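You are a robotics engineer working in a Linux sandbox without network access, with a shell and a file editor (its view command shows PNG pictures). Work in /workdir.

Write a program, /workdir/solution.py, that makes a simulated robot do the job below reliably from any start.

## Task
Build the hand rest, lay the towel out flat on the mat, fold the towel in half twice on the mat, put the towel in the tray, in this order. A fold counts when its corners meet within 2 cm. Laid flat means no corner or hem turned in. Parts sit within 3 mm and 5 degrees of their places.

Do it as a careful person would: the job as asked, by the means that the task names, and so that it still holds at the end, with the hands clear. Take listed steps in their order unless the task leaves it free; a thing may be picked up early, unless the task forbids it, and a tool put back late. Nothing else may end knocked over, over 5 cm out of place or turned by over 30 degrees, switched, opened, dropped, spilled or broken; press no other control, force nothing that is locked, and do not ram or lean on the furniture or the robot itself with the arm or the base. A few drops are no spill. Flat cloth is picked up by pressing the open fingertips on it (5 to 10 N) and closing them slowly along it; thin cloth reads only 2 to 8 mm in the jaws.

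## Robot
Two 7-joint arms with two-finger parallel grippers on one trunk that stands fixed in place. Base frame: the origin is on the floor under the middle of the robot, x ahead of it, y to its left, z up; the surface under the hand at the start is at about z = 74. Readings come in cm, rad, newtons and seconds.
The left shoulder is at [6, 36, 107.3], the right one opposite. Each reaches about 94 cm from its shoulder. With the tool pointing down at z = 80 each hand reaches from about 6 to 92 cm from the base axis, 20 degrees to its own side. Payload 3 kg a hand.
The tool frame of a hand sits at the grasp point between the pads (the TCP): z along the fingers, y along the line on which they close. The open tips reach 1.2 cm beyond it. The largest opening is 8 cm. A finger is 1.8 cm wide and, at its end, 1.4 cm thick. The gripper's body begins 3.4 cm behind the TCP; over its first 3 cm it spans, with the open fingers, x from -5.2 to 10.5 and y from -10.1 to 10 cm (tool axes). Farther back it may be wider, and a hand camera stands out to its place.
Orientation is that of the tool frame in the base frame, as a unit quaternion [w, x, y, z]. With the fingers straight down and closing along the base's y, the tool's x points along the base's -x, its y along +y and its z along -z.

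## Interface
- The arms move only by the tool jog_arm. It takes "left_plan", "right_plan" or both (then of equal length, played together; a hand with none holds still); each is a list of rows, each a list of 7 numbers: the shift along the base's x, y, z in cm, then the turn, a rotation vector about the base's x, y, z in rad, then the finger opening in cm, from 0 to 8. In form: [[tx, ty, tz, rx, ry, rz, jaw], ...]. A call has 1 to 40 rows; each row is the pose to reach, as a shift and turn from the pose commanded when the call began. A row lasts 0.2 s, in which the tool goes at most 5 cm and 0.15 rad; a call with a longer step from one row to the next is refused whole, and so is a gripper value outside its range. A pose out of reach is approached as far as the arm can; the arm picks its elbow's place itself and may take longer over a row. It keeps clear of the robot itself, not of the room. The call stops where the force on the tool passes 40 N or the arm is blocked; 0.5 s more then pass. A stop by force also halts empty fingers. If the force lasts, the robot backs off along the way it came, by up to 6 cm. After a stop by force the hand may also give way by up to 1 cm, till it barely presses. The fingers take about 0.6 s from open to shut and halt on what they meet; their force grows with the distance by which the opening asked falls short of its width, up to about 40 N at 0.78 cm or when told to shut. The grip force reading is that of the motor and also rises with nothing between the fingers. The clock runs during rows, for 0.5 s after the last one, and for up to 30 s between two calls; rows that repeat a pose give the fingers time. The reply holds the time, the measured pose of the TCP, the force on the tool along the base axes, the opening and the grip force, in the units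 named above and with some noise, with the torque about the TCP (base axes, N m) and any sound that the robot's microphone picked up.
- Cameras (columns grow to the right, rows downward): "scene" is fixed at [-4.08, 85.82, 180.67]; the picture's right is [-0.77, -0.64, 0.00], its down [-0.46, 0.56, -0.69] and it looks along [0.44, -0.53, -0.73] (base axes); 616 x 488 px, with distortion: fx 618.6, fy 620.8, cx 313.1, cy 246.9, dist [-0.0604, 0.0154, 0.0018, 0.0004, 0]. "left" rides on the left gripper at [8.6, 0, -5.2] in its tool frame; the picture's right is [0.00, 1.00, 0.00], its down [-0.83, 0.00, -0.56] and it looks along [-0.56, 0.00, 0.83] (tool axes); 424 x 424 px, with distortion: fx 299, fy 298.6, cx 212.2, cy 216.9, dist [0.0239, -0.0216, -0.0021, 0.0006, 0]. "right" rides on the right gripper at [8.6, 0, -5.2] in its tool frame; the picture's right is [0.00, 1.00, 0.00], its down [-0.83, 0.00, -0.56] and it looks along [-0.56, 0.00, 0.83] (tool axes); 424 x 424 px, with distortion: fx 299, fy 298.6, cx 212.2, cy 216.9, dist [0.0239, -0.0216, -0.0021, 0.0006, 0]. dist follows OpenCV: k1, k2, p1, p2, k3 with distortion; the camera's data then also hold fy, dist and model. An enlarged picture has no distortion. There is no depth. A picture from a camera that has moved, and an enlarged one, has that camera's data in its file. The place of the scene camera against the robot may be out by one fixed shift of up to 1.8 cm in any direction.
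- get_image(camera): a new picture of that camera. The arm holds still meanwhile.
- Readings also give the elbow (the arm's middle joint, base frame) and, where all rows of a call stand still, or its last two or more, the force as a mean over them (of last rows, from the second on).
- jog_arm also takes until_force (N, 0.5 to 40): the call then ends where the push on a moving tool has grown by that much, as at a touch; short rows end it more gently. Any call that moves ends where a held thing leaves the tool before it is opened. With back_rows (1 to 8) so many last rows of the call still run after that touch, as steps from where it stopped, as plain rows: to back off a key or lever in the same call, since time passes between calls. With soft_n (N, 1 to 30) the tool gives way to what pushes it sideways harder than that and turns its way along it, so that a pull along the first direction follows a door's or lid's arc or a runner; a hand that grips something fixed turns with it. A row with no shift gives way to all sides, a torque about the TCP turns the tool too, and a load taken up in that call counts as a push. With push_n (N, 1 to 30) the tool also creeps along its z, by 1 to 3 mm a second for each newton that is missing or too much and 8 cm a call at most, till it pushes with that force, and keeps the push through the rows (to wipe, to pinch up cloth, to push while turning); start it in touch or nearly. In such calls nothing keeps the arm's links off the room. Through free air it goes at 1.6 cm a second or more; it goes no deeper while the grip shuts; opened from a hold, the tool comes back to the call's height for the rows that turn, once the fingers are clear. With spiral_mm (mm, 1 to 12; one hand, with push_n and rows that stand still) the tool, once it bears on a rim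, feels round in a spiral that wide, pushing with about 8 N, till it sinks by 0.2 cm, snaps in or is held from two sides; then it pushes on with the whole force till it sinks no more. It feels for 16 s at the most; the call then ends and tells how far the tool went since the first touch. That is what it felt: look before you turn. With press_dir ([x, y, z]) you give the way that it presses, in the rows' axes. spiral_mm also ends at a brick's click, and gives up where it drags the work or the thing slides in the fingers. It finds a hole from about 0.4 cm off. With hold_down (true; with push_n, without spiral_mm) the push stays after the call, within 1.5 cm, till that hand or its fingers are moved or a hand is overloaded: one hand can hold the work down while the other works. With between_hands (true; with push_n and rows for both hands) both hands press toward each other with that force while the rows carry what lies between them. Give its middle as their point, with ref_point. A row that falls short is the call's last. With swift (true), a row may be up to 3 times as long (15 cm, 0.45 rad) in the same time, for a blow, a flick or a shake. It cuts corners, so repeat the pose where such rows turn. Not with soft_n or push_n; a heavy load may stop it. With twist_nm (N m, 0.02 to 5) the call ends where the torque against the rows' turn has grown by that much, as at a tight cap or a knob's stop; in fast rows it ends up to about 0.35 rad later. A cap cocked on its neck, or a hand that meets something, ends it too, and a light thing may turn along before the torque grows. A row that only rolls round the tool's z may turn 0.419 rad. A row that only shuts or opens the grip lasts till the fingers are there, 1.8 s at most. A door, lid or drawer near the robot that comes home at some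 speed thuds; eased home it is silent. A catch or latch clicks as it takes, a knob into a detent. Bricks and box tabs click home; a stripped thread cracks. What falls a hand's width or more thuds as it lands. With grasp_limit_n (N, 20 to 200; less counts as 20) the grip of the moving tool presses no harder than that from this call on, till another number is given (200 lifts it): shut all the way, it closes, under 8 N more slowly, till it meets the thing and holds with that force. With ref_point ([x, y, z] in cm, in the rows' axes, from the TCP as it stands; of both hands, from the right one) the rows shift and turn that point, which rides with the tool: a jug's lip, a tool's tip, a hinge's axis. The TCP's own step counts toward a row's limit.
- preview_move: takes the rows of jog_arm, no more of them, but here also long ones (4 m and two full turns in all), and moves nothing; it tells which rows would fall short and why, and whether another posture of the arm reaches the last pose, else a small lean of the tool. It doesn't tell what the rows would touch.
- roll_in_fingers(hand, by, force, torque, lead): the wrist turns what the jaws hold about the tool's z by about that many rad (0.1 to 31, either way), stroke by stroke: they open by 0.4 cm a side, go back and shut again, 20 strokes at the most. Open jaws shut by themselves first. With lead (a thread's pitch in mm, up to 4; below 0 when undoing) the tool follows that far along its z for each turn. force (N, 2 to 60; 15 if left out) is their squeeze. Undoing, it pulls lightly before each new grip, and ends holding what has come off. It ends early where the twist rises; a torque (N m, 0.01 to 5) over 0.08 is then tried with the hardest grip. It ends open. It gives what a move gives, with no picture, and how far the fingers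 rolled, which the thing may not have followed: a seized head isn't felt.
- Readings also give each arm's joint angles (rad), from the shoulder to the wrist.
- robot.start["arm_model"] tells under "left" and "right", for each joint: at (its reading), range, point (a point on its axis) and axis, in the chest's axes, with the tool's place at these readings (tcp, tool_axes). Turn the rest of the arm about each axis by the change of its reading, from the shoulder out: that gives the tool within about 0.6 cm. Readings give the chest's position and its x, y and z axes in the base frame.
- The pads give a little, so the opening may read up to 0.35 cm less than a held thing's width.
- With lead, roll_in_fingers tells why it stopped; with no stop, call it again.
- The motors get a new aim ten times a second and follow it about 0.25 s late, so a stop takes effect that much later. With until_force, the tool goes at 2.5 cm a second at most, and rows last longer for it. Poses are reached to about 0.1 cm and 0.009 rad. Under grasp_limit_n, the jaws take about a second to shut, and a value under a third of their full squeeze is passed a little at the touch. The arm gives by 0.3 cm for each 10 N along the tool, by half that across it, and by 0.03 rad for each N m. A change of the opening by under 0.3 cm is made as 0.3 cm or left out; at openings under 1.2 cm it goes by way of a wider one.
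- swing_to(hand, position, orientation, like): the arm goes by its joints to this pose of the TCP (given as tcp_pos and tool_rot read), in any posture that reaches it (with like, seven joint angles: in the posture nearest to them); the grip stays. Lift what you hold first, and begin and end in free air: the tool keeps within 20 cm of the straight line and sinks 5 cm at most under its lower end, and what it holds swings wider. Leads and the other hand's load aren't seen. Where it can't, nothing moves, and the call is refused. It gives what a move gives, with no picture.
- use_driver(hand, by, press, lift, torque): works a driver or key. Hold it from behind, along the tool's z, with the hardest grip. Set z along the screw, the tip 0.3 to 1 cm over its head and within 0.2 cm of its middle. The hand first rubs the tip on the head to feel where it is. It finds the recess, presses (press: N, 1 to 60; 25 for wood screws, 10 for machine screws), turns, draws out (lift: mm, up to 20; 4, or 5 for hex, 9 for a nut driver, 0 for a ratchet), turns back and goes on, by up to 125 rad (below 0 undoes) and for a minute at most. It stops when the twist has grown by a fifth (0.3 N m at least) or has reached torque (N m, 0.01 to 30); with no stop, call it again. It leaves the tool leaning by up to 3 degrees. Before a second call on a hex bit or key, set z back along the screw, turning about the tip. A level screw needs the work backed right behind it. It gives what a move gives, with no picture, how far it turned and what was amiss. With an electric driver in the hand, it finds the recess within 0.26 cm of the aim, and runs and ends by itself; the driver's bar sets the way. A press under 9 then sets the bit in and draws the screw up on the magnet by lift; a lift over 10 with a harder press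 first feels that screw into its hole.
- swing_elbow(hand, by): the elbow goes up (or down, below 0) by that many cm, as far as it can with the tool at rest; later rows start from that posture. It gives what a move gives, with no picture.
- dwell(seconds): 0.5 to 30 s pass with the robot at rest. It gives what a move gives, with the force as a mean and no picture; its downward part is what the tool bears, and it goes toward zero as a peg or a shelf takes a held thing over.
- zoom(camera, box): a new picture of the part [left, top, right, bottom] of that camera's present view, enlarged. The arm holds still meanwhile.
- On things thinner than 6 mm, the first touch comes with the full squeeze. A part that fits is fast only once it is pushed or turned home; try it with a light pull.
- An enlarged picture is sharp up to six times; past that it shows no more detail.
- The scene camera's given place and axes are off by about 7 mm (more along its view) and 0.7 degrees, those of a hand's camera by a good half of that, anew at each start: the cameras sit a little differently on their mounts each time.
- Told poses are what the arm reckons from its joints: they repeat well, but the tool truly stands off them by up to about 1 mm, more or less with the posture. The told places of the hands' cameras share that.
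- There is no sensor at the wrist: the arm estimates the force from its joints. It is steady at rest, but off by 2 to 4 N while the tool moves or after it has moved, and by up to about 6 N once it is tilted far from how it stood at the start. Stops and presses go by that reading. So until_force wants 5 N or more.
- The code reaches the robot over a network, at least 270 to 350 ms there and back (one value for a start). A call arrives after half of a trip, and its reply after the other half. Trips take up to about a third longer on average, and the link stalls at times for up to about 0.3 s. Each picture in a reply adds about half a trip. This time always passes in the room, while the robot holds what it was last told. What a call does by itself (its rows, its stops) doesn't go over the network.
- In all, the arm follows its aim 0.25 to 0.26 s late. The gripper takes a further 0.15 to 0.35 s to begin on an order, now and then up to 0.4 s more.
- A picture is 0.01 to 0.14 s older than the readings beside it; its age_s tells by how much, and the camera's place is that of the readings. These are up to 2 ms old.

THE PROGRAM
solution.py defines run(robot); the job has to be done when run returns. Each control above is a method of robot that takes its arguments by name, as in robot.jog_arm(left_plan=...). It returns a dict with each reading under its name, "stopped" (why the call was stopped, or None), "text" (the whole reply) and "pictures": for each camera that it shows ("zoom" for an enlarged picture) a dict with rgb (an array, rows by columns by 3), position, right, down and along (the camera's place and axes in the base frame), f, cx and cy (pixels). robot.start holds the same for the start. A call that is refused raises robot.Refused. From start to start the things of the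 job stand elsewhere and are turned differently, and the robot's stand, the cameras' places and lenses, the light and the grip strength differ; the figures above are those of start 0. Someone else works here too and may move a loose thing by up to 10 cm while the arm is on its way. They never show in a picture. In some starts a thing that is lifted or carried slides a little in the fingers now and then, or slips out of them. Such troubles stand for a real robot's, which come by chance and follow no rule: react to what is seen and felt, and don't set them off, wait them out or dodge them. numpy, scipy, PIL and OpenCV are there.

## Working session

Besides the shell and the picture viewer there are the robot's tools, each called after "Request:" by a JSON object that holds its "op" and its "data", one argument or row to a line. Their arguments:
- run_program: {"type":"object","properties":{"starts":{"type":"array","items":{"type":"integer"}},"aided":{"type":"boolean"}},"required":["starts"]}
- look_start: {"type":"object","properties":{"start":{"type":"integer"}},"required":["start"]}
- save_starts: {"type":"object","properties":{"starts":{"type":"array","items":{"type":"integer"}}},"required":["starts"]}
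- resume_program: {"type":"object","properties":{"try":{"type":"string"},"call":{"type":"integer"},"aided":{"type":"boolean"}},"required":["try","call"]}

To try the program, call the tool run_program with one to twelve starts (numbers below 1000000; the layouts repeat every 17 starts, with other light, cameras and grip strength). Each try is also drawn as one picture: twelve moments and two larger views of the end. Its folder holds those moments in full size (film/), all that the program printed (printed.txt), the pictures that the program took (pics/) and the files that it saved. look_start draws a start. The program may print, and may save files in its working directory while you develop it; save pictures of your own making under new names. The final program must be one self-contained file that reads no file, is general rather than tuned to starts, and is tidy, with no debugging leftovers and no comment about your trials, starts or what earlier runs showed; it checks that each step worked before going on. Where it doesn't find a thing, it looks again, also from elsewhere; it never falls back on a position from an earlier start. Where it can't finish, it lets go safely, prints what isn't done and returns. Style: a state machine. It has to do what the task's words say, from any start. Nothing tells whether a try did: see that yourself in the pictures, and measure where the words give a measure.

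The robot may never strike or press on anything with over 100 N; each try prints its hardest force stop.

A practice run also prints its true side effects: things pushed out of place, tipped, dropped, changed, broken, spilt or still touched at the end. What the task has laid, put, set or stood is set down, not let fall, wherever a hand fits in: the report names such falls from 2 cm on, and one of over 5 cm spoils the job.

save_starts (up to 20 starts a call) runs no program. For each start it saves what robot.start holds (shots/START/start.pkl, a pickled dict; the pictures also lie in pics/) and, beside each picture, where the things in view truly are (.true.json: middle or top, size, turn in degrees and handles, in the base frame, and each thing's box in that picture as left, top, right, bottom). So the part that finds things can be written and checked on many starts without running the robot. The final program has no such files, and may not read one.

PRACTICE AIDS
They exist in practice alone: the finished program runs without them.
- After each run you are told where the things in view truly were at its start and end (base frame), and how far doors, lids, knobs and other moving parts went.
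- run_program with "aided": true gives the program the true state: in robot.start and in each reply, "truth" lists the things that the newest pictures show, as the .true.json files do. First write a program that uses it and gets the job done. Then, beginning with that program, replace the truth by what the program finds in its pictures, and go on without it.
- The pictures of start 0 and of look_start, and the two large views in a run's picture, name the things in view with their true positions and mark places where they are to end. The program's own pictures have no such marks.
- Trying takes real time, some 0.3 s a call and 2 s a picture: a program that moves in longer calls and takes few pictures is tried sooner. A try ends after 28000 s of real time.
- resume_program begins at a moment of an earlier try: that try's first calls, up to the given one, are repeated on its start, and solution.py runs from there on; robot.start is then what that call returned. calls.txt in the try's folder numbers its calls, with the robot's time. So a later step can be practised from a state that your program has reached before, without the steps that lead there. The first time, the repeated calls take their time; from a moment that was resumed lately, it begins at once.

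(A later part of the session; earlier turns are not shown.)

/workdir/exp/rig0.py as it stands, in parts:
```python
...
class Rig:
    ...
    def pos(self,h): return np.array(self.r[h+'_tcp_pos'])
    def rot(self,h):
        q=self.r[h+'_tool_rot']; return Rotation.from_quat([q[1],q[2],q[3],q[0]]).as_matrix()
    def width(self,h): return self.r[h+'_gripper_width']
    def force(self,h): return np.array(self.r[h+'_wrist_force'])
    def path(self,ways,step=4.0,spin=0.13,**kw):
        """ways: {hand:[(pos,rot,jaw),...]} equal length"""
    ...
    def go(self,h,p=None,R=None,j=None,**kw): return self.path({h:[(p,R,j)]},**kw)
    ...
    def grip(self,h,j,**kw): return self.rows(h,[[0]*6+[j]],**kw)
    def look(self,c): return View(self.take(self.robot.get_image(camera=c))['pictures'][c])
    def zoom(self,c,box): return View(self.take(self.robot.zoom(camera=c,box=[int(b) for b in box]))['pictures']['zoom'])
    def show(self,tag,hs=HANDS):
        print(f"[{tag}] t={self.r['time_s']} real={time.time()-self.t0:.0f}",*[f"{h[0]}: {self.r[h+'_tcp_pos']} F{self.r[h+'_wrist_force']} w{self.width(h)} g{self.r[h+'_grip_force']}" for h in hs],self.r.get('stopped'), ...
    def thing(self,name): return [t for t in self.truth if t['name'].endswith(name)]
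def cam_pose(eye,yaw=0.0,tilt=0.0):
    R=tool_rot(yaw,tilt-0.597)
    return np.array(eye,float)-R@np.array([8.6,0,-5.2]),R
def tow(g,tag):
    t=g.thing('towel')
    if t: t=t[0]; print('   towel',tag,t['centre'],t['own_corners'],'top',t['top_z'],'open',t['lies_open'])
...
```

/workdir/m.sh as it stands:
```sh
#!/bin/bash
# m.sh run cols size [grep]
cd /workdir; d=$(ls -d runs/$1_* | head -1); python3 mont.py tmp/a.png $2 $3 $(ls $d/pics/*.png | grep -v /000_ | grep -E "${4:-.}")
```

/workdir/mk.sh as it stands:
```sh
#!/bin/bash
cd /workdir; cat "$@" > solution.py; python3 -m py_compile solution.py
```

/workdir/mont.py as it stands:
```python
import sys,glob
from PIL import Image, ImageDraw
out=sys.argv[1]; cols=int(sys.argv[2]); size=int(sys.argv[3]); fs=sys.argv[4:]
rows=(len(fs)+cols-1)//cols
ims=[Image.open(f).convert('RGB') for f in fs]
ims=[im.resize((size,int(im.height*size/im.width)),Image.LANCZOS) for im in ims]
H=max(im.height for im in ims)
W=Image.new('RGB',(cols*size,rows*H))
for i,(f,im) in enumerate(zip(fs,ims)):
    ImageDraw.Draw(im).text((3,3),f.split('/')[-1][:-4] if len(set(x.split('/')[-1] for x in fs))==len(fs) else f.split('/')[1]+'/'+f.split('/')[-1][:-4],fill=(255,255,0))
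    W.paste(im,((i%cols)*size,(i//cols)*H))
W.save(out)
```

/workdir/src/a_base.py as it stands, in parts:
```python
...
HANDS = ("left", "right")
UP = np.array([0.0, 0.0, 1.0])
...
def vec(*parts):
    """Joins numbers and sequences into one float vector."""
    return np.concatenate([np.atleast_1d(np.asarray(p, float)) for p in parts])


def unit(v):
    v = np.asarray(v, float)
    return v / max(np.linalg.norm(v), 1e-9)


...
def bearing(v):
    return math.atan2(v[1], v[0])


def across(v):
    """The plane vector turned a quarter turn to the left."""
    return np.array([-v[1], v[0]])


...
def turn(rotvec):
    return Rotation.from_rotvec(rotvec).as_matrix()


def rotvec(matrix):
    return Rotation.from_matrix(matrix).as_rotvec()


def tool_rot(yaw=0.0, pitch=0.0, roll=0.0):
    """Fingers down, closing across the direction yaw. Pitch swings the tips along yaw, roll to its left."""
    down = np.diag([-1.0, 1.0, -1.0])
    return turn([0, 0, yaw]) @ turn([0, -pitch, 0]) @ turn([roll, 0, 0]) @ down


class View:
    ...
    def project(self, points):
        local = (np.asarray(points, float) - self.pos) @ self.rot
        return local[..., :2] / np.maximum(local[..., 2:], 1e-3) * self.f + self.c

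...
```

View /workdir/tmp/a.png

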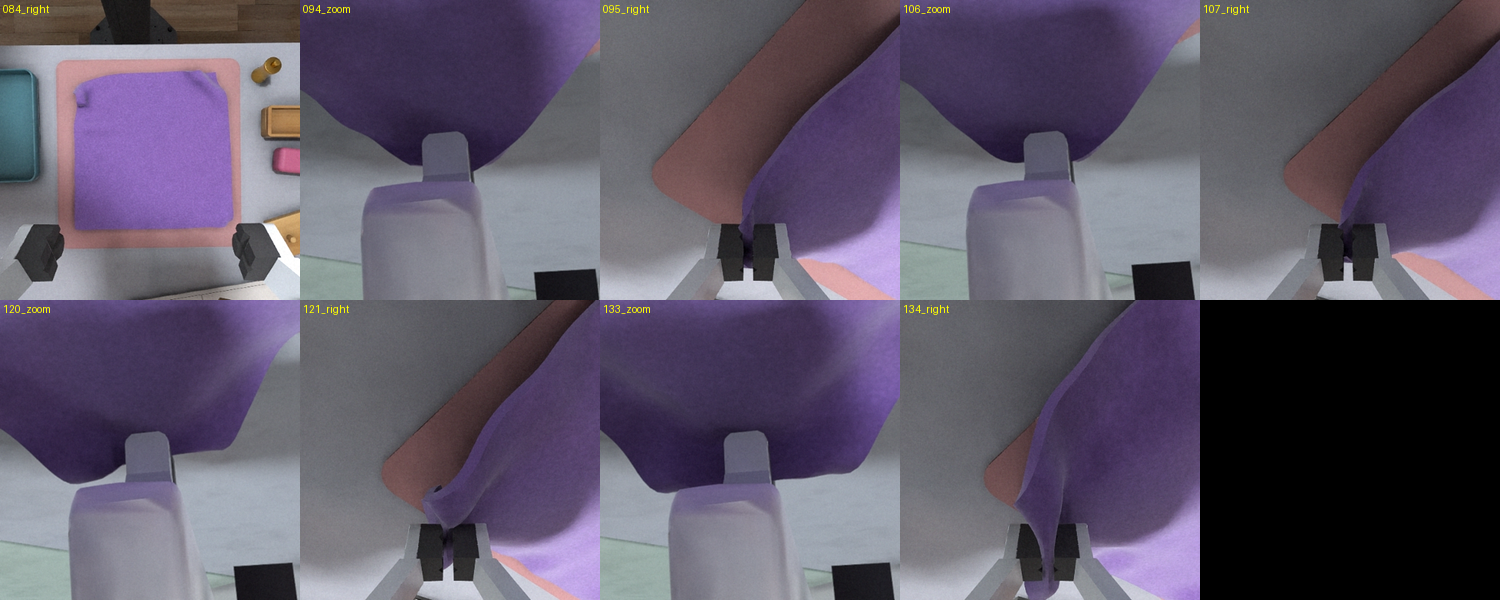

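```bash
cd /workdir; grep -n "" runs/009_start10/calls.txt | sed -n 56,64p | tr '\n' ';'; cat >> exp/rig0.py <<'EOF'
def corners(g): return np.array(g.thing('towel')[0]['own_corners'])
def epinch(g,h,p,d,yaw,jaw=3.0,out=0.3,z0=74.2,force=7,drop=0.0,follow=1.0,rate=0.3,high=8):
    """p edge point, d inward; drop: outer finger lower by that"""
    d=unit(d); xy=np.array(p[:2])+d*(jaw/2-out)
    ang=math.asin(drop/(jaw+0.7))
    R=turn(-ang*vec(across(d),0))@tool_rot(yaw)
    g.path({h:[(vec(xy,z0+high),R,jaw),(vec(xy,z0+2.8),R,jaw)]})
    g.rows(h,[[0,0,-0.4*i,0,0,0,jaw] for i in range(1,12)],until_force=6); z=g.pos(h)[2]
    w=jaw
    for k in range(6):
        n=max(1,math.ceil(w/rate))
        rows=[[0,0,0,0,0,0,w]]*3+[[*(d*follow*max(w-0.5,0)/2*i/n),0,0,0,0,w*(1-i/n)] for i in range(1,n+1)]
        r=g.rows(h,rows+[rows[-1]]*2,push_n=force)
        w=g.width(h)
        if not r['stopped']: break
    print(f'  epinch touch {z} calls {k+1} w {w} g {g.r[h+"_grip_force"]} at {g.pos(h)} F {g.force(h)}')
def overview(g,m,tag=''):
    g.path({'left':[(vec(45,40,105),tool_rot(0),8)],'right':[(*cam_pose([m[0],m[1],115],0,0),8)]})
    g.look('right'); tow(g,tag)
EOF
cat > exp/e7.py <<'EOF'
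def run(robot):
    g=Rig(robot)
    m=np.array([53.5,7.4,74.2]); P=math.pi
    C=corners(g)
    g.go('right',vec(55,-15,95),tool_rot(0))
    epinch(g,'left',C[2],[-1,-1],-P/4)
    epinch(g,'right',C[1],[-1,1],P/4)
    s=13.2
    def both(pts,**kw): g.path({'left':[(vec(m[0]+x,m[1]+s,z),None,None) for x,z in pts],'right':[(vec(m[0]+x,m[1]-s,z),None,None) for x,z in pts]},**kw)
    both([(8,90),(-5,108),(-21,106)],step=3); g.show('hang'); g.look('scene'); tow(g,'hang')
    both([(-21,104),(-13,100),(9,79),(13.2,77.5)],step=2); g.show('laid')
    g.path({h:[(None,None,1),(None,None,2),(None,None,3),(None,None,4),(None,None,4),(g.pos(h)+[0,0,10],None,4)] for h in HANDS})
    overview(g,m,'flat')
    C=corners(g)
    # fold near to far, hem pinch
    nl,nr,fl,fr=C[3],C[0],C[2],C[1]
    e=unit((nl-nr)[:2]); d=-across(e)
    g.go('right',vec(45,-15,95),tool_rot(0.8))
    epinch(g,'left',nl[:2]-e*1.6,d,bearing(d)-P/2)
    epinch(g,'right',nr[:2]+e*1.6,d,bearing(d)+P/2)
    W={}
    for h,t,sg in (('left',fl,-1),('right',fr,1)):
        a=g.pos(h); b=vec(t[:2]+e*1.6*sg-d*2.0,77.3); R=g.rot(h)
        W[h]=[(a+(b-a)*u+[0,0,z],turn(vec(across(d),0)*ang)@R,None) for u,z,ang in [(0.04,2,0),(0.2,7,0),(0.4,11,0.1),(0.55,11.5,0.2),(0.8,6.5,0.4),(0.95,2,0.5),(1,0,0.5)]]
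    g.path(W,step=2); g.show('folded'); g.look('scene'); tow(g,'held')
    g.path({h:[(None,None,1),(None,None,2),(None,None,3),(None,None,3),(g.pos(h)+vec(d*2,2),None,3),(g.pos(h)+vec(d*2,12),None,3)] for h in HANDS})
    overview(g,m,'fold1'); g.look('scene')
EOF
./mk.sh src/a_base.py exp/rig0.py exp/e7.py
```

```text
56:56 134.5 s jog_arm;57:57 139.2 s jog_arm;58:58 140.7 s jog_arm;59:59 145.6 s jog_arm;60:60 146.0 s get_image;61:61 149.0 s jog_arm;62:62 149.4 s get_image;63:63 152.4 s jog_arm;64:64 154.4 s jog_arm;
```

Request:
{"op": "resume_program", "data": {
  "try": "009_start10",
  "call": 60,
  "aided": true
}}

```text
start 10: the program ran to its end; ended at 223 s after 26 calls; force stops 0; side effects: none; picture: runs/010_start10/film.png
truly, at the start (base frame, cm): hand rest foot middle [67.4, 39.6, 75.4], turned -73.0 degrees; hand rest leg middle [41.8, 46.3, 77.1], turned 5.0 degrees; hand rest leg middle [38.9, 28.4, 77.1], turned -50.0 degrees; hand rest cradle middle [48.0, 38.9, 75.3], turned -91.0 degrees; hand rest cushion middle [55.8, 40.1, 75.5], turned -97.0 degrees; towel middle [74.1, -24.8, 76.0], its own corners [[63.8, -29.9, 75.4], [73.2, -22.5, 74.3], [68.9, -19.1, 74.5], [77.4, -32.3, 77.0]], 27% lying open; mat top [53.5, 7.4, 74.2], turned 90.0 degrees; tray top [48.2, -23.5, 74.4], turned -89.0 degrees; tray middle [48.2, -23.5, 75.1], turned -89.0 degrees
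truly, at the end (base frame, cm): hand rest foot middle [67.4, 39.6, 75.4], turned -73.0 degrees; hand rest leg middle [41.8, 46.3, 77.1], turned 5.0 degrees; hand rest leg middle [38.9, 28.4, 77.1], turned -50.0 degrees; hand rest cradle middle [48.0, 38.9, 75.3], turned -91.0 degrees; hand rest cushion middle [55.8, 40.1, 75.5], turned -97.0 degrees; towel middle [61.9, 8.4, 74.9], its own corners [[68.8, -6.0, 75.7], [68.5, -6.9, 74.9], [69.2, 22.7, 74.5], [69.3, 22.7, 76.0]], 51% lying open; mat top [53.5, 7.4, 74.2], turned 90.0 degrees; tray top [48.2, -23.5, 74.4], turned -89.0 degrees; hand rest leaflet middle [88.2, 24.9, 87.3], turned -81.0 degrees
  epinch touch 75.78 calls 1 w 0.41 g 30.4 at [64.74 20.22 75.69] F [4.2 2.9 6.9]
  epinch touch 75.87 calls 1 w 0.37 g 11.5 at [66.15 -5.16 75.74] F [ 4.2 -5.7  6.9]
[hang] t=171.0 real=31 l: [32.51, 20.6, 105.85] F[1.1, -1.1, -0.3] w0.41 g31.0 r: [32.19, -5.65, 105.54] F[0.5, -0.4, -0.4] w0.37 g11.6 None
   towel hang [32.2, 8.6, 91.7] [[32.8, -5.6, 76.7], [32.3, -5.7, 104.3], [32.6, 20.6, 104.7], [31.0, 23.3, 77.9]] top 105.6 open 0.1
[laid] t=177.5 real=42 l: [66.7, 20.52, 77.65] F[0.3, 0.2, 0.0] w0.41 g31.0 r: [66.68, -5.75, 77.57] F[-0.8, 0.1, 0.0] w0.37 g11.3 None
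   towel flat [54.2, 8.6, 74.5] [[38.9, -5.7, 74.5], [68.3, -6.8, 75.3], [69.5, 22.4, 74.5], [40.2, 23.6, 75.2]] top 75.3 open 1.0
  epinch touch 75.82 calls 1 w 0.41 g 5.8 at [42.49 21.86 75.75] F [-3.2 -0.8  7.9]
  epinch touch 75.82 calls 1 w 0.3 g 30.7 at [41.25 -4.17 75.79] F [-7.3 -0.8  6.8]
[folded] t=209.9 real=86 l: [67.43, 20.9, 77.24] F[1.7, 1.0, -0.5] w0.37 g5.5 r: [66.55, -5.13, 77.12] F[0.8, -0.3, 2.4] w0.26 g31.4 None
   towel held [61.8, 8.4, 75.0] [[65.9, -6.6, 76.0], [68.2, -6.8, 75.2], [69.2, 22.7, 74.5], [66.7, 22.7, 76.0]] top 77.2 open 0.5
   towel fold1 [61.9, 8.4, 74.9] [[68.8, -6.0, 75.7], [68.5, -6.9, 74.9], [69.2, 22.7, 74.5], [69.3, 22.7, 76.0]] top 76.3 open 0.51
```

```bash
cd /workdir; ./m.sh 010 3 480 "right|scene"
```

```text
(no output)
```

View /workdir/tmp/a.png

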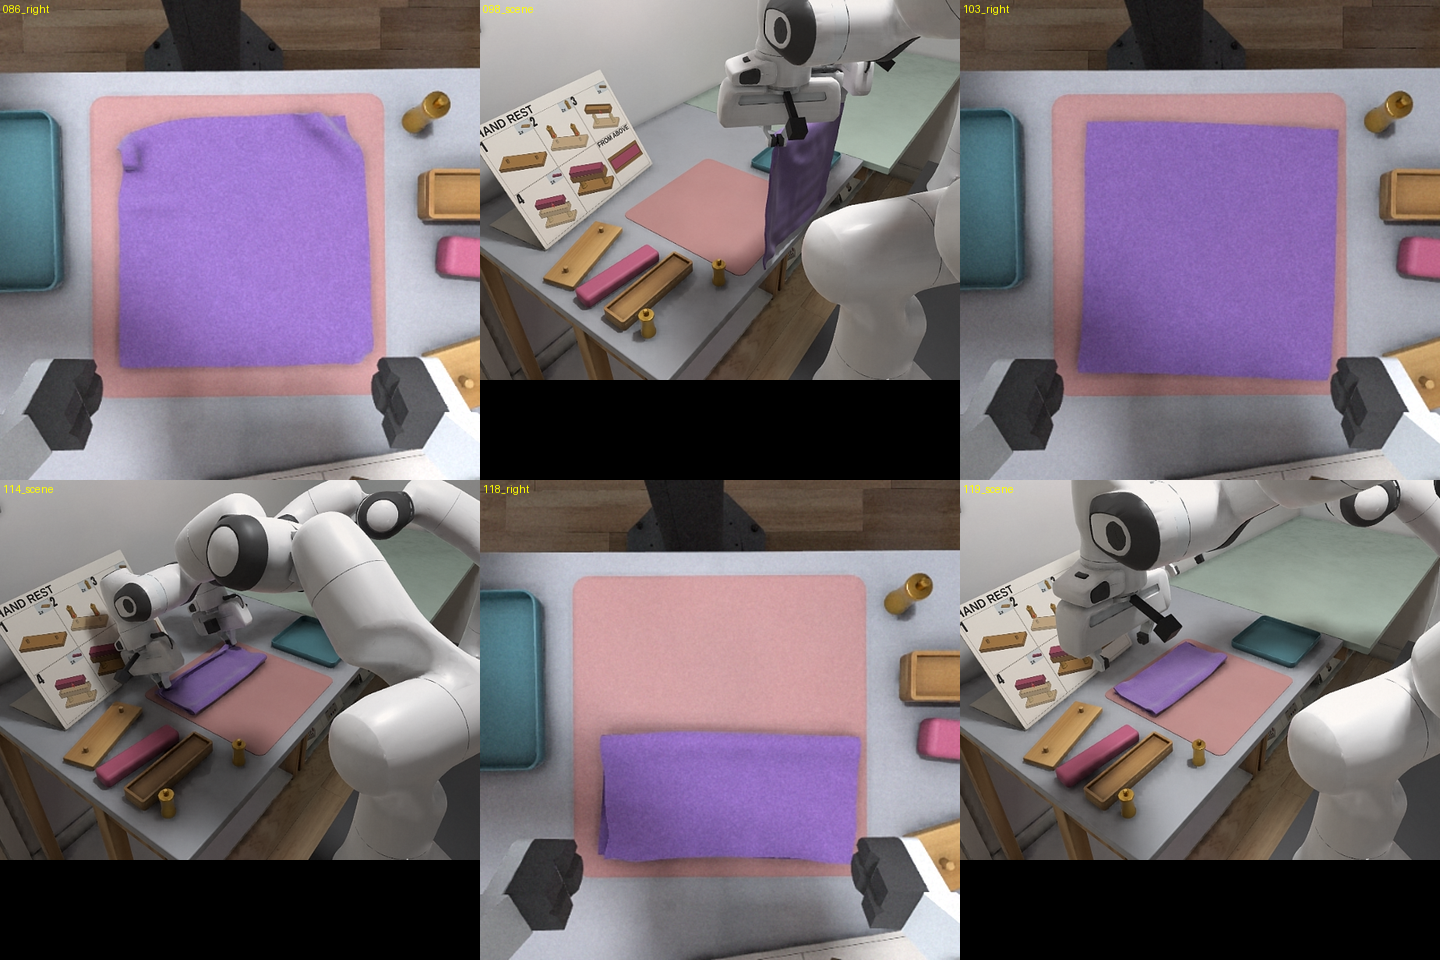

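```bash
cd /workdir; tail -1 runs/010_start10/calls.txt; python3 - <<'EOF'
s=open('exp/rig0.py').read()
old=s[s.rindex("    w=jaw\n    for k in range(6):"):s.index("    print(f'  epinch")]
new='''    w=jaw
    for k in range(6):
        js=list(np.arange(w-0.35,1.19,-0.35))+[0.0]
        rows=[[0,0,0,0,0,0,w]]*3+[[*(d*follow*max(w-max(j,0.6),0)/2),0,0,0,0,j] for j in js]
        r=g.rows(h,rows+[rows[-1]]*2,push_n=force)
        w=g.width(h)
        if not r['stopped']: break
'''
s=s.replace(old,new); open('exp/rig0.py','w').write(s)
EOF
cat > exp/e8.py <<'EOF'
def run(robot):
    g=Rig(robot)
    m=np.array([53.5,7.4,74.2]); P=math.pi
    g.look('right'); C=corners(g)
    g.go('right',*cam_pose([50,-22,92],1.1,1.0),8)
    d=np.array([0,-1.0]); p=np.array([62,23.0])
    epinch(g,'left',p,d,0,jaw=4.5,out=0.4,drop=0.5)
    h='left'; a=g.pos(h)
    g.go(h,a+[0,-0.5,4],tool_rot(0)); g.show('lift'); g.look('right'); tow(g,'lift'); g.look('left'); g.look('scene')
    b=vec(61.5,-6.5+2.5,78.3); R=g.rot(h)
    g.path({'right':[(*cam_pose([45,-32,95],0.9,1.0),8)]})
    W={h:[(a+(b-a)*u+[0,0,z],turn(vec(across(d),0)*ang)@R,None) for u,z,ang in [(0.2,7,0),(0.4,11,0.1),(0.55,11.5,0.2),(0.8,6.5,0.4),(0.95,2,0.5),(1,0,0.5)]]}
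    g.path(W,step=2); g.show('folded'); g.look('scene'); tow(g,'held')
    g.path({h:[(None,None,1.5),(None,None,2.5),(None,None,3.5),(None,None,4),(g.pos(h)+vec(d*2,2),None,4),(g.pos(h)+vec(d*2,12),None,4)]})
    g.go('left',vec(45,40,105),tool_rot(0),8)
    v=g.look('right'); u=v.project([62,0,75]); g.zoom('right',[u[0]-90,u[1]-90,u[0]+90,u[1]+90])
    overview(g,m,'fold2'); g.look('scene')
EOF
./mk.sh src/a_base.py exp/rig0.py exp/e8.py
```

```text
86 222.8 s get_image
```

Request:
{"op": "resume_program", "data": {
  "try": "010_start10",
  "call": 86,
  "aided": true
}}

```text
start 10: the program ran to its end; ended at 263 s after 19 calls; force stops 0; side effects: none; picture: runs/011_start10/film.png
truly, at the start (base frame, cm): hand rest foot middle [67.4, 39.6, 75.4], turned -73.0 degrees; hand rest leg middle [41.8, 46.3, 77.1], turned 5.0 degrees; hand rest leg middle [38.9, 28.4, 77.1], turned -50.0 degrees; hand rest cradle middle [48.0, 38.9, 75.3], turned -91.0 degrees; hand rest cushion middle [55.8, 40.1, 75.5], turned -97.0 degrees; towel middle [74.1, -24.8, 76.0], its own corners [[63.8, -29.9, 75.4], [73.2, -22.5, 74.3], [68.9, -19.1, 74.5], [77.4, -32.3, 77.0]], 27% lying open; mat top [53.5, 7.4, 74.2], turned 90.0 degrees; tray top [48.2, -23.5, 74.4], turned -89.0 degrees; tray middle [48.2, -23.5, 75.1], turned -89.0 degrees
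truly, at the end (base frame, cm): hand rest foot middle [67.4, 39.6, 75.4], turned -73.0 degrees; hand rest leg middle [41.8, 46.3, 77.1], turned 5.0 degrees; hand rest leg middle [38.9, 28.4, 77.1], turned -50.0 degrees; hand rest cradle middle [48.0, 38.9, 75.3], turned -91.0 degrees; hand rest cushion middle [55.8, 40.1, 75.5], turned -97.0 degrees; towel middle [62.4, 2.3, 75.5], its own corners [[68.9, -6.0, 75.3], [68.5, -6.9, 74.5], [65.5, 14.6, 74.5], [67.5, -8.6, 77.3]], 31% lying open; mat top [53.5, 7.4, 74.2], turned 90.0 degrees; tray top [48.2, -23.5, 74.4], turned -89.0 degrees; hand rest leaflet middle [88.2, 24.9, 87.3], turned -81.0 degrees
  epinch touch 76.21 calls 1 w 0.74 g 13.2 at [62.16 19.43 76.09] F [0.1 7.4 6.9]
[lift] t=237.0 real=15 l: [61.97, 18.73, 79.72] F[-0.3, 1.1, -0.6] w0.55 g7.8 r: [54.48, -13.13, 90.56] F[-0.2, -1.4, 0.0] w7.99 g0.0 None
   towel lift [62.0, 8.3, 75.3] [[68.8, -5.9, 75.7], [68.5, -6.9, 74.9], [69.2, 22.6, 74.5], [67.8, 22.4, 77.4]] top 80.1 open 0.49
[folded] t=244.6 real=28 l: [61.56, -4.01, 78.3] F[1.3, 1.5, -0.6] w0.55 g8.2 r: [51.21, -24.16, 93.63] F[-0.4, -0.7, -0.7] w7.99 g0.0 None
   towel held [62.4, 2.4, 75.5] [[68.9, -6.0, 75.2], [68.5, -6.9, 74.6], [65.5, 14.6, 74.5], [68.7, -2.8, 76.6]] top 78.7 open 0.3
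   towel fold2 [62.4, 2.3, 75.5] [[68.9, -6.0, 75.3], [68.5, -6.9, 74.5], [65.5, 14.6, 74.5], [67.5, -8.6, 77.3]] top 79.0 open 0.31
```

```bash
cd /workdir; ./m.sh 011 4 400 "right|scene|left|zoom"
```

```text
(no output)
```

View /workdir/tmp/a.png

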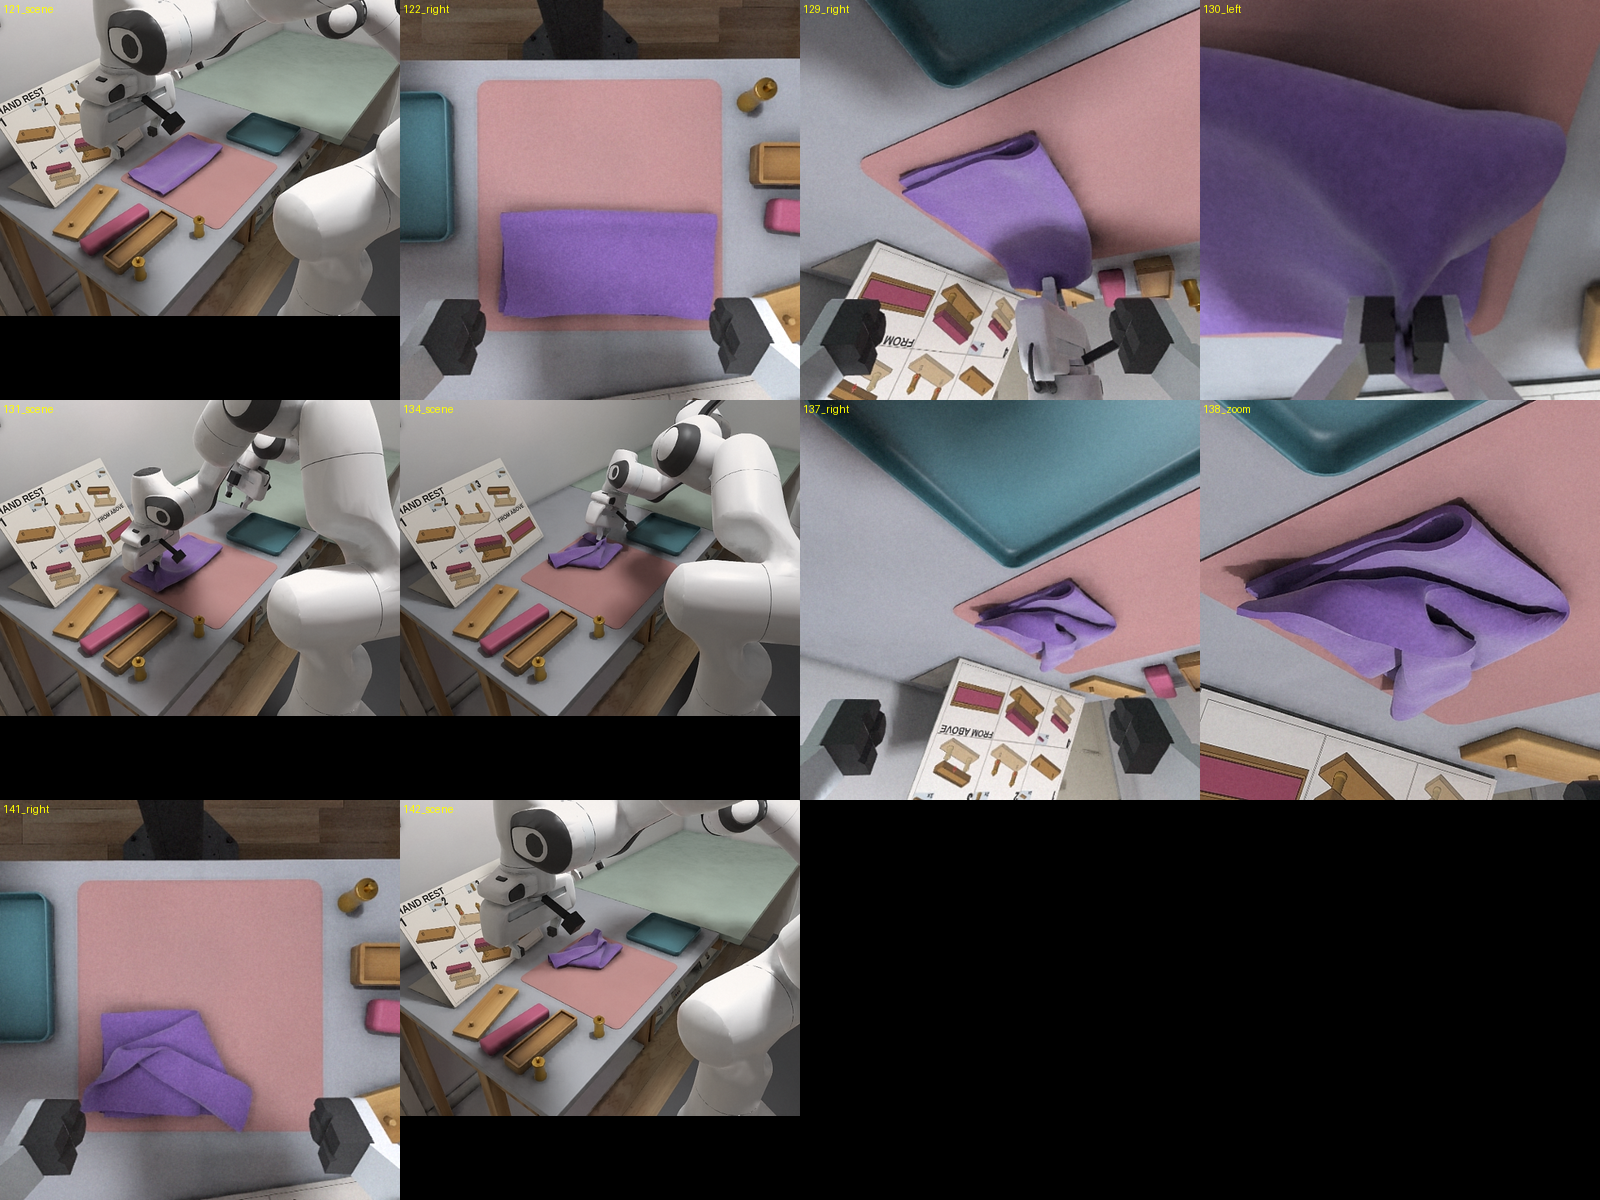

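```bash
cd /workdir; cat >> exp/rig0.py <<'EOF'
def rpinch(g,h,p,d,yaw,jaw=4.5,out=0.4,z0=74.2,force=7,drop=0.9,wend=1.6,maxroll=0.3,high=8,step=0.35,cb=None):
    d=vec(unit(d),0); ax=-vec(across(d[:2]),0)
    def pose(w):
        ang=min(maxroll,math.asin(drop/(w+1.4))); T=turn(ang*ax)
        return inner+T@(-d*w/2+UP*1.2), T@tool_rot(yaw)
    inner=vec(np.array(p[:2]),z0+drop)+d*(jaw-out)
    P,R=pose(jaw)
    g.path({h:[(P+UP*high,R,jaw),(P+UP*1.2,R,jaw)]})
    g.rows(h,[[0,0,-0.4*i,0,0,0,jaw] for i in range(1,12)],until_force=6); z=g.pos(h)[2]-P[2]
    w=jaw
    for k in range(6):
        P,R=pose(w)
        js=list(np.arange(w-step,wend-0.01,-step))+[0.0]
        rows=[[0,0,0,0,0,0,w]]*3
        for j in js:
            P2,R2=pose(max(j,min(w,wend)))
            rows.append([*(P2-P),*rotvec(R2@R.T),j])
        r=g.rows(h,rows+[rows[-1]]*2,push_n=force,press_dir=[0,0,-1])
        w=g.width(h)
        if not r['stopped']: break
        print('    stop at',w,g.r[h+"_grip_force"],r['stopped'][:70])
    print(f'  rpinch touch {z:.2f} calls {k+1} w {w} g {g.r[h+"_grip_force"]} at {g.pos(h)} F {g.force(h)}')
    g.grip(h,0); print('   reshut',g.width(h),g.r[h+"_grip_force"])
def zoomat(g,c,p,s=60):
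    v=g.look(c); u=v.project(p); u=np.clip(u,s,424-s); g.zoom(c,[u[0]-s,u[1]-s,u[0]+s,u[1]+s])
EOF
cat > exp/e9.py <<'EOF'
def run(robot):
    g=Rig(robot)
    for h,o,p,d,eye,yw,kw in [('left','right',[63,23.0],[0,-1.0],[38,14,88],0.2,dict(jaw=4.5,drop=0.9)),('right','left',[63,-6.9],[0,1.0],[38,0,88],-0.2,dict(jaw=6,drop=1.0,force=10))]:
        d=np.array(d)
        g.path({h:[(vec(p,95),tool_rot(0),8)]})
        g.path({o:[(*cam_pose(np.array(eye)+[0,0,15],yw,1.1),8)]})
        rpinch(g,h,p,d,0,**kw)
        g.go(o,*cam_pose(eye,yw,1.1),8)
        zoomat(g,o,g.pos(h)-UP,50)
        g.go(h,g.pos(h)+vec(d*0.7,4),step=1); g.show('lift'); zoomat(g,o,g.pos(h)-UP,70); tow(g,'lift'); g.look(h)
        g.go(o,g.pos(o)+[-5,0,15])
        g.go(h,g.pos(h)+vec(-d*0.7,-3),step=1); g.grip(h,5); g.go(h,g.pos(h)+[0,0,10]); g.go(h,vec(45,-35*d[1],105))
EOF
./mk.sh src/a_base.py exp/rig0.py exp/e9.py
```

```text
(no output)
```

Request:
{"op": "resume_program", "data": {
  "try": "010_start10",
  "call": 86,
  "aided": true
}}

```text
start 10: the program ran to its end; ended at 277 s after 36 calls; force stops 6, the hardest at 47 N; side effects: none; picture: runs/012_start10/film.png
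truly, at the start (base frame, cm): hand rest foot middle [67.4, 39.6, 75.4], turned -73.0 degrees; hand rest leg middle [41.8, 46.3, 77.1], turned 5.0 degrees; hand rest leg middle [38.9, 28.4, 77.1], turned -50.0 degrees; hand rest cradle middle [48.0, 38.9, 75.3], turned -91.0 degrees; hand rest cushion middle [55.8, 40.1, 75.5], turned -97.0 degrees; towel middle [74.1, -24.8, 76.0], its own corners [[63.8, -29.9, 75.4], [73.2, -22.5, 74.3], [68.9, -19.1, 74.5], [77.4, -32.3, 77.0]], 27% lying open; mat top [53.5, 7.4, 74.2], turned 90.0 degrees; tray top [48.2, -23.5, 74.4], turned -89.0 degrees; tray middle [48.2, -23.5, 75.1], turned -89.0 degrees
truly, at the end (base frame, cm): hand rest foot middle [67.4, 39.6, 75.4], turned -73.0 degrees; hand rest leg middle [41.8, 46.3, 77.1], turned 5.0 degrees; hand rest leg middle [38.9, 28.4, 77.1], turned -50.0 degrees; hand rest cradle middle [48.0, 38.9, 75.3], turned -91.0 degrees; hand rest cushion middle [55.8, 40.1, 75.5], turned -97.0 degrees; towel middle [61.9, 8.4, 74.9], its own corners [[68.8, -6.0, 75.7], [68.5, -6.9, 74.9], [69.2, 22.7, 74.5], [69.3, 22.7, 76.0]], 51% lying open; mat top [53.5, 7.4, 74.2], turned 90.0 degrees; tray top [48.2, -23.5, 74.4], turned -89.0 degrees; tray middle [48.2, -23.5, 75.1], turned -89.0 degrees; hand rest leaflet middle [88.2, 24.9, 87.3], turned -81.0 degrees
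  rpinch touch 12.21 calls 1 w 0.0 g 21.9 at [63.03 21.36 84.31] F [ 0.4  0.  -0.7]
   reshut 0.0 22.1
[lift] t=241.8 real=11 l: [63.04, 20.68, 88.28] F[0.6, -0.4, 0.2] w0.0 g22.0 r: [56.22, 8.64, 104.62] F[0.8, 0.6, -0.7] w7.99 g0.1 None
   towel lift [61.9, 8.4, 74.9] [[68.8, -6.0, 75.7], [68.5, -6.9, 74.9], [69.2, 22.7, 74.5], [69.3, 22.7, 76.0]] top 76.3 open 0.51
STOP stopped in row 4 (right hand): the force on the tool passed its limit at 47 N (the readings are from after the stop) (hand on the other arm); the commanded pose is now the measured one
STOP stopped in row 2 (left hand): the force on the tool passed its limit at 40 N (the readings are from after the stop); the commanded pose is now the measured one
STOP stopped in row 2 (left hand): the force on the tool passed its limit at 40 N (the readings are from after the stop) (hand on the other arm); the commanded pose is now the measured one
STOP stopped in row 2 (left hand): the force on the tool passed its limit at 40 N (the readings are from after the stop); the commanded pose is now the measured one
  rpinch touch 26.13 calls 1 w 0.0 g 24.0 at [55.44  9.74 99.15] F [-5.1 -4.5  3.9]
   reshut 0.0 24.7
STOP stopped in row 2 (right hand): the force on the tool passed its limit at 40 N (the readings are from after the stop); the commanded pose is now the measured one
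[lift] t=266.0 real=23 l: [57.35, 24.12, 97.13] F[0.3, 1.3, -0.4] w7.99 g0.2 r: [55.22, 10.14, 102.87] F[-0.6, -1.2, -1.9] w0.0 g0.0 None
   towel lift [61.9, 8.4, 74.9] [[68.8, -6.0, 75.7], [68.5, -6.9, 74.9], [69.2, 22.7, 74.5], [69.3, 22.7, 76.0]] top 76.3 open 0.51
STOP stopped in row 3 (right hand): the force on the tool passed its limit at 40 N (the readings are from after the stop) (hand on the other arm); the commanded pose is now the measured one
```

```bash
cd /workdir; ./m.sh 012 4 400 "zoom"
```

```text
(no output)
```

View /workdir/tmp/a.png

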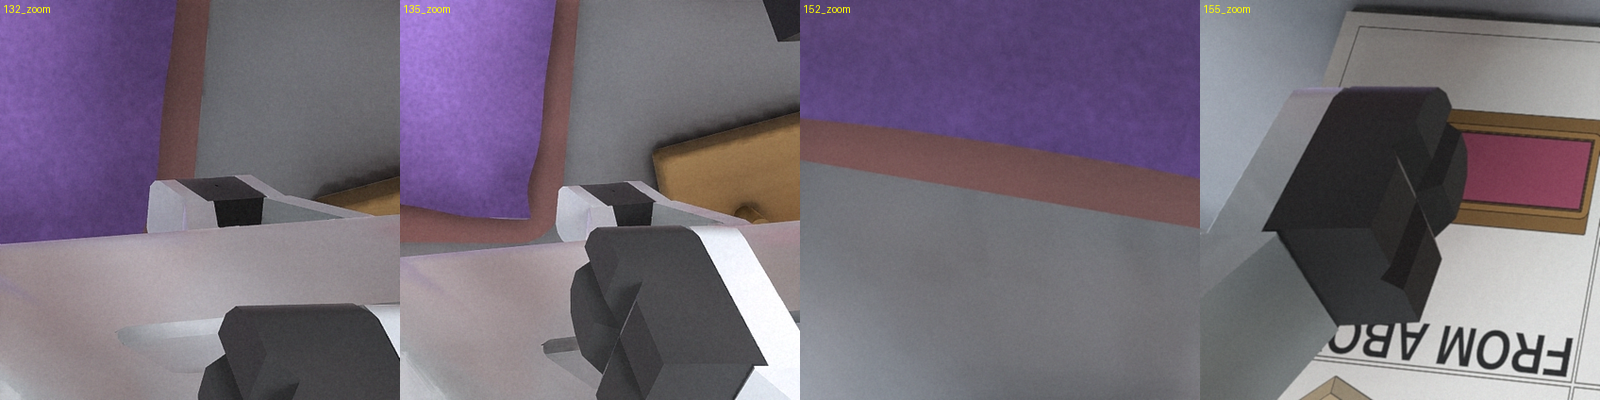

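```bash
cd /workdir; cat > exp/e9.py <<'EOF'
def run(robot):
    g=Rig(robot)
    for h,o,p,d,eye,yw,kw in [('left','right',[63,23.0],[0,-1.0],[36,-12,90],0.8,dict(jaw=4.5,drop=0.9)),('right','left',[63,-6.9],[0,1.0],[36,26,90],-0.8,dict(jaw=6,drop=1.0,force=10))]:
        d=np.array(d)
        g.path({o:[(*cam_pose(np.array(eye)+[0,0,8],yw,1.0),8)]})
        g.path({h:[(vec(p,95),tool_rot(0),8)],o:[(*cam_pose(np.array(eye),yw,1.0),8)]})
        rpinch(g,h,p,d,0,**kw)
        g.look(h)
        g.go(h,g.pos(h)+vec(d*0.7,4),step=1); g.show('lift'); zoomat(g,o,g.pos(h)-UP,50); tow(g,'lift'); g.look(h); zoomat(g,'scene',g.pos(h),50)
        g.go(h,g.pos(h)+vec(-d*0.7,-3),step=1); g.grip(h,5); g.go(h,g.pos(h)+[0,0,10]); g.go(h,vec(45,-35*d[1],105))
EOF
./mk.sh src/a_base.py exp/rig0.py exp/e9.py
```

```text
(no output)
```

Request:
{"op": "resume_program", "data": {
  "try": "010_start10",
  "call": 86,
  "aided": true
}}

```text
start 10: the program ran to its end; ended at 280 s after 35 calls; force stops 1, the hardest at 40 N; side effects: none; picture: runs/013_start10/film.png
truly, at the start (base frame, cm): hand rest foot middle [67.4, 39.6, 75.4], turned -73.0 degrees; hand rest leg middle [41.8, 46.3, 77.1], turned 5.0 degrees; hand rest leg middle [38.9, 28.4, 77.1], turned -50.0 degrees; hand rest cradle middle [48.0, 38.9, 75.3], turned -91.0 degrees; hand rest cushion middle [55.8, 40.1, 75.5], turned -97.0 degrees; towel middle [74.1, -24.8, 76.0], its own corners [[63.8, -29.9, 75.4], [73.2, -22.5, 74.3], [68.9, -19.1, 74.5], [77.4, -32.3, 77.0]], 27% lying open; mat top [53.5, 7.4, 74.2], turned 90.0 degrees; tray top [48.2, -23.5, 74.4], turned -89.0 degrees; tray middle [48.2, -23.5, 75.1], turned -89.0 degrees
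truly, at the end (base frame, cm): hand rest foot middle [67.4, 39.6, 75.4], turned -73.0 degrees; hand rest leg middle [41.8, 46.3, 77.1], turned 5.0 degrees; hand rest leg middle [38.9, 28.4, 77.1], turned -50.0 degrees; hand rest cradle middle [48.0, 38.9, 75.3], turned -91.0 degrees; hand rest cushion middle [55.8, 40.1, 75.5], turned -97.0 degrees; towel middle [62.0, 8.3, 74.9], its own corners [[69.0, -6.5, 75.0], [68.2, -6.9, 74.5], [69.2, 22.5, 74.5], [69.3, 23.0, 75.5]], 50% lying open; mat top [53.5, 7.4, 74.2], turned 90.0 degrees; tray top [48.2, -23.5, 74.4], turned -89.0 degrees; tray middle [48.2, -23.5, 75.1], turned -89.0 degrees
  rpinch touch -0.00 calls 1 w 0.89 g 30.7 at [63.07 20.12 75.9 ] F [-0.1  3.3  4.5]
   reshut 0.89 30.9
[lift] t=239.6 real=17 l: [62.98, 19.38, 79.62] F[0.7, 0.6, -1.8] w0.78 g30.3 r: [42.98, -4.79, 88.53] F[-0.6, -0.4, -0.8] w7.99 g0.1 None
   towel lift [62.0, 8.2, 75.7] [[68.8, -6.0, 75.7], [68.5, -6.9, 74.9], [68.7, 20.3, 79.0], [68.8, 20.7, 80.2]] top 80.7 open 0.45
    stop at 2.04 0.3 stopped in row 14 (right hand): the force on the tool passed its limit
  rpinch touch 0.02 calls 2 w 0.89 g 28.5 at [63.25 -3.05 75.91] F [-2.  -3.5 10.1]
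   reshut 0.89 29.0
[lift] t=268.8 real=50 l: [42.92, 18.88, 88.6] F[0.3, 1.1, -0.3] w7.99 g0.1 r: [63.1, -2.19, 79.43] F[-0.2, 0.1, -0.4] w0.78 g25.2 None
   towel lift [62.0, 8.6, 75.7] [[68.2, -4.4, 79.6], [67.1, -4.5, 78.2], [69.2, 22.5, 74.5], [69.3, 23.0, 75.5]] top 80.4 open 0.46
```

```bash
cd /workdir; ./m.sh 013 6 300 "zoom|left|right"
```

```text
(no output)
```

View /workdir/tmp/a.png

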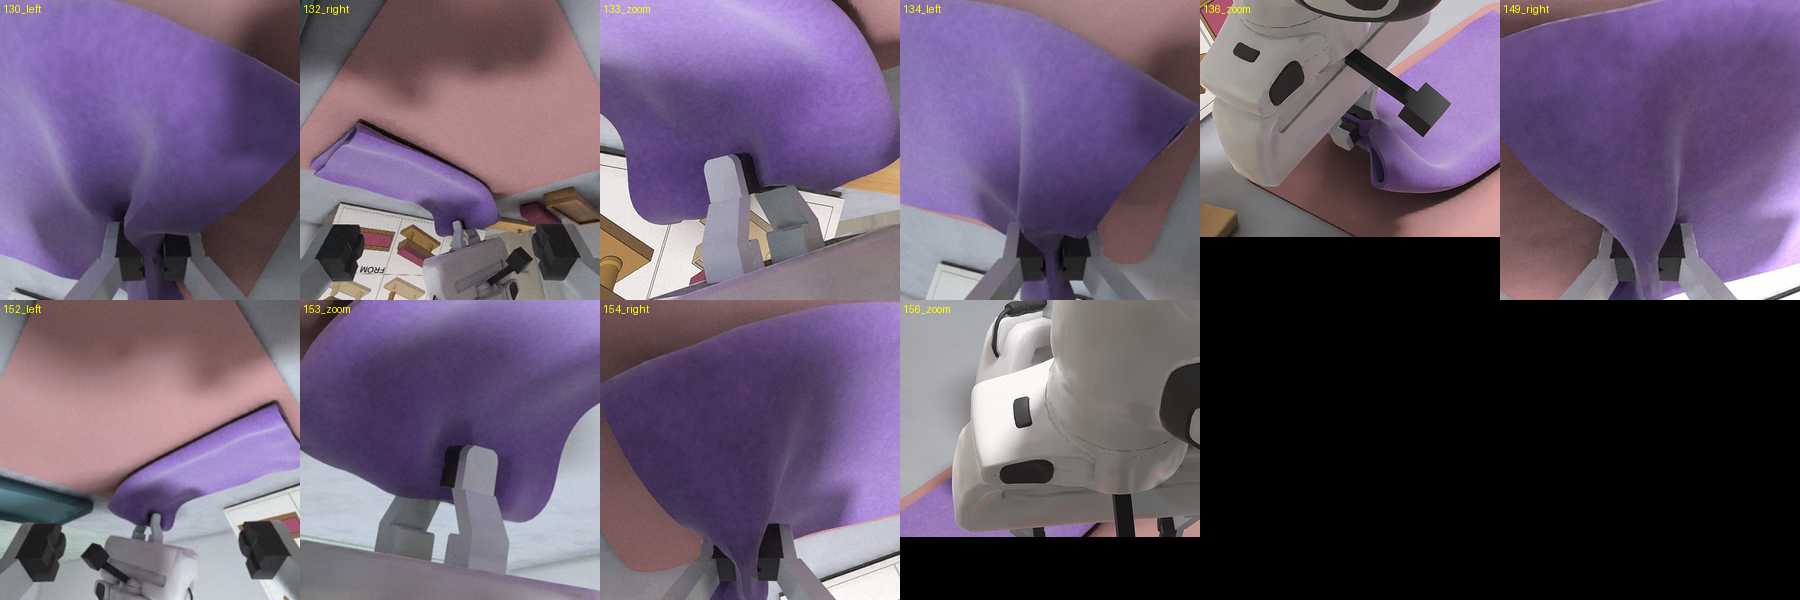

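```bash
cd /workdir; sed -n 87,101p runs/013_start10/calls.txt | tr '\n' ';'; cat > exp/e8.py <<'EOF'
def run(robot):
    g=Rig(robot)
    m=np.array([53.5,7.4,74.2]); P=math.pi
    d=np.array([0,-1.0]); h='left'; a=g.pos(h)*[1,1,0]+[0,0,76]
    b=vec(63,-6.5+3.0,78.6); R=tool_rot(0)
    g.path({'right':[(*cam_pose([36,-36,95],0.9,1.0),8)]})
    W={h:[(a+(b-a)*u+[0,0,z],turn(vec(across(d),0)*ang)@R,None) for u,z,ang in [(0.2,7,0),(0.4,11,0.1),(0.55,11.5,0.2),(0.8,6.5,0.4),(0.95,2,0.5),(1,0,0.5)]]}
    g.path(W,step=2); g.show('folded'); zoomat(g,'right',[62,0,75],60); tow(g,'held')
    g.path({h:[(None,None,1.5),(None,None,2.5),(None,None,3.5),(None,None,4),(g.pos(h)+vec(d*2,2),None,4),(g.pos(h)+vec(d*2,12),None,4)]})
    g.go('left',vec(45,40,105),tool_rot(0),8)
    zoomat(g,'right',[62,0,75],60); zoomat(g,'scene',[62,0,75],60)
    overview(g,m,'fold2')
EOF
./mk.sh src/a_base.py exp/rig0.py exp/e8.py
```

```text
87 226.0 s jog_arm;88 228.4 s jog_arm;89 230.2 s jog_arm;90 232.1 s jog_arm;91 236.2 s jog_arm;92 237.3 s jog_arm;93 237.6 s get_image;94 239.6 s jog_arm;95 240.0 s get_image;96 240.5 s zoom;97 241.0 s get_image;98 241.6 s get_image;99 242.1 s zoom;100 244.0 s jog_arm;101 246.2 s jog_arm;
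```

Request:
{"op": "resume_program", "data": {
  "try": "013_start10",
  "call": 95,
  "aided": true
}}

```text
start 10: the program ran to its end; ended at 262 s after 12 calls; force stops 0; side effects: none; picture: runs/014_start10/film.png
truly, at the start (base frame, cm): hand rest foot middle [67.4, 39.6, 75.4], turned -73.0 degrees; hand rest leg middle [41.8, 46.3, 77.1], turned 5.0 degrees; hand rest leg middle [38.9, 28.4, 77.1], turned -50.0 degrees; hand rest cradle middle [48.0, 38.9, 75.3], turned -91.0 degrees; hand rest cushion middle [55.8, 40.1, 75.5], turned -97.0 degrees; towel middle [74.1, -24.8, 76.0], its own corners [[63.8, -29.9, 75.4], [73.2, -22.5, 74.3], [68.9, -19.1, 74.5], [77.4, -32.3, 77.0]], 27% lying open; mat top [53.5, 7.4, 74.2], turned 90.0 degrees; tray top [48.2, -23.5, 74.4], turned -89.0 degrees; tray middle [48.2, -23.5, 75.1], turned -89.0 degrees
truly, at the end (base frame, cm): hand rest foot middle [67.4, 39.6, 75.4], turned -73.0 degrees; hand rest leg middle [41.8, 46.3, 77.1], turned 5.0 degrees; hand rest leg middle [38.9, 28.4, 77.1], turned -50.0 degrees; hand rest cradle middle [48.0, 38.9, 75.3], turned -91.0 degrees; hand rest cushion middle [55.8, 40.1, 75.5], turned -97.0 degrees; towel middle [62.0, 0.6, 75.5], its own corners [[68.9, -6.0, 75.1], [68.5, -6.9, 74.5], [69.3, -5.1, 76.4], [69.0, -7.5, 75.9]], 27% lying open; mat top [53.5, 7.4, 74.2], turned 90.0 degrees; tray top [48.2, -23.5, 74.4], turned -89.0 degrees; hand rest leaflet middle [88.2, 24.9, 87.3], turned -81.0 degrees
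[folded] t=247.5 real=13 l: [63.04, -3.45, 78.62] F[1.6, 1.0, 0.6] w0.7 g27.6 r: [42.23, -28.17, 93.58] F[0.7, -0.2, -0.7] w7.99 g0.0 None
   towel held [62.0, 0.8, 75.8] [[68.8, -6.0, 75.6], [68.5, -6.9, 74.9], [68.9, -2.2, 78.5], [69.0, -3.6, 79.6]] top 80.1 open 0.25
   towel fold2 [62.0, 0.6, 75.5] [[68.9, -6.0, 75.1], [68.5, -6.9, 74.5], [69.3, -5.1, 76.4], [69.0, -7.5, 75.9]] top 78.1 open 0.27
```

```bash
cd /workdir; python3 mont.py tmp/a.png 4 400 $(ls runs/014*/pics/*zoom.png) $(ls runs/014*/pics/*right.png | tail -1)
```

```text
(no output)
```

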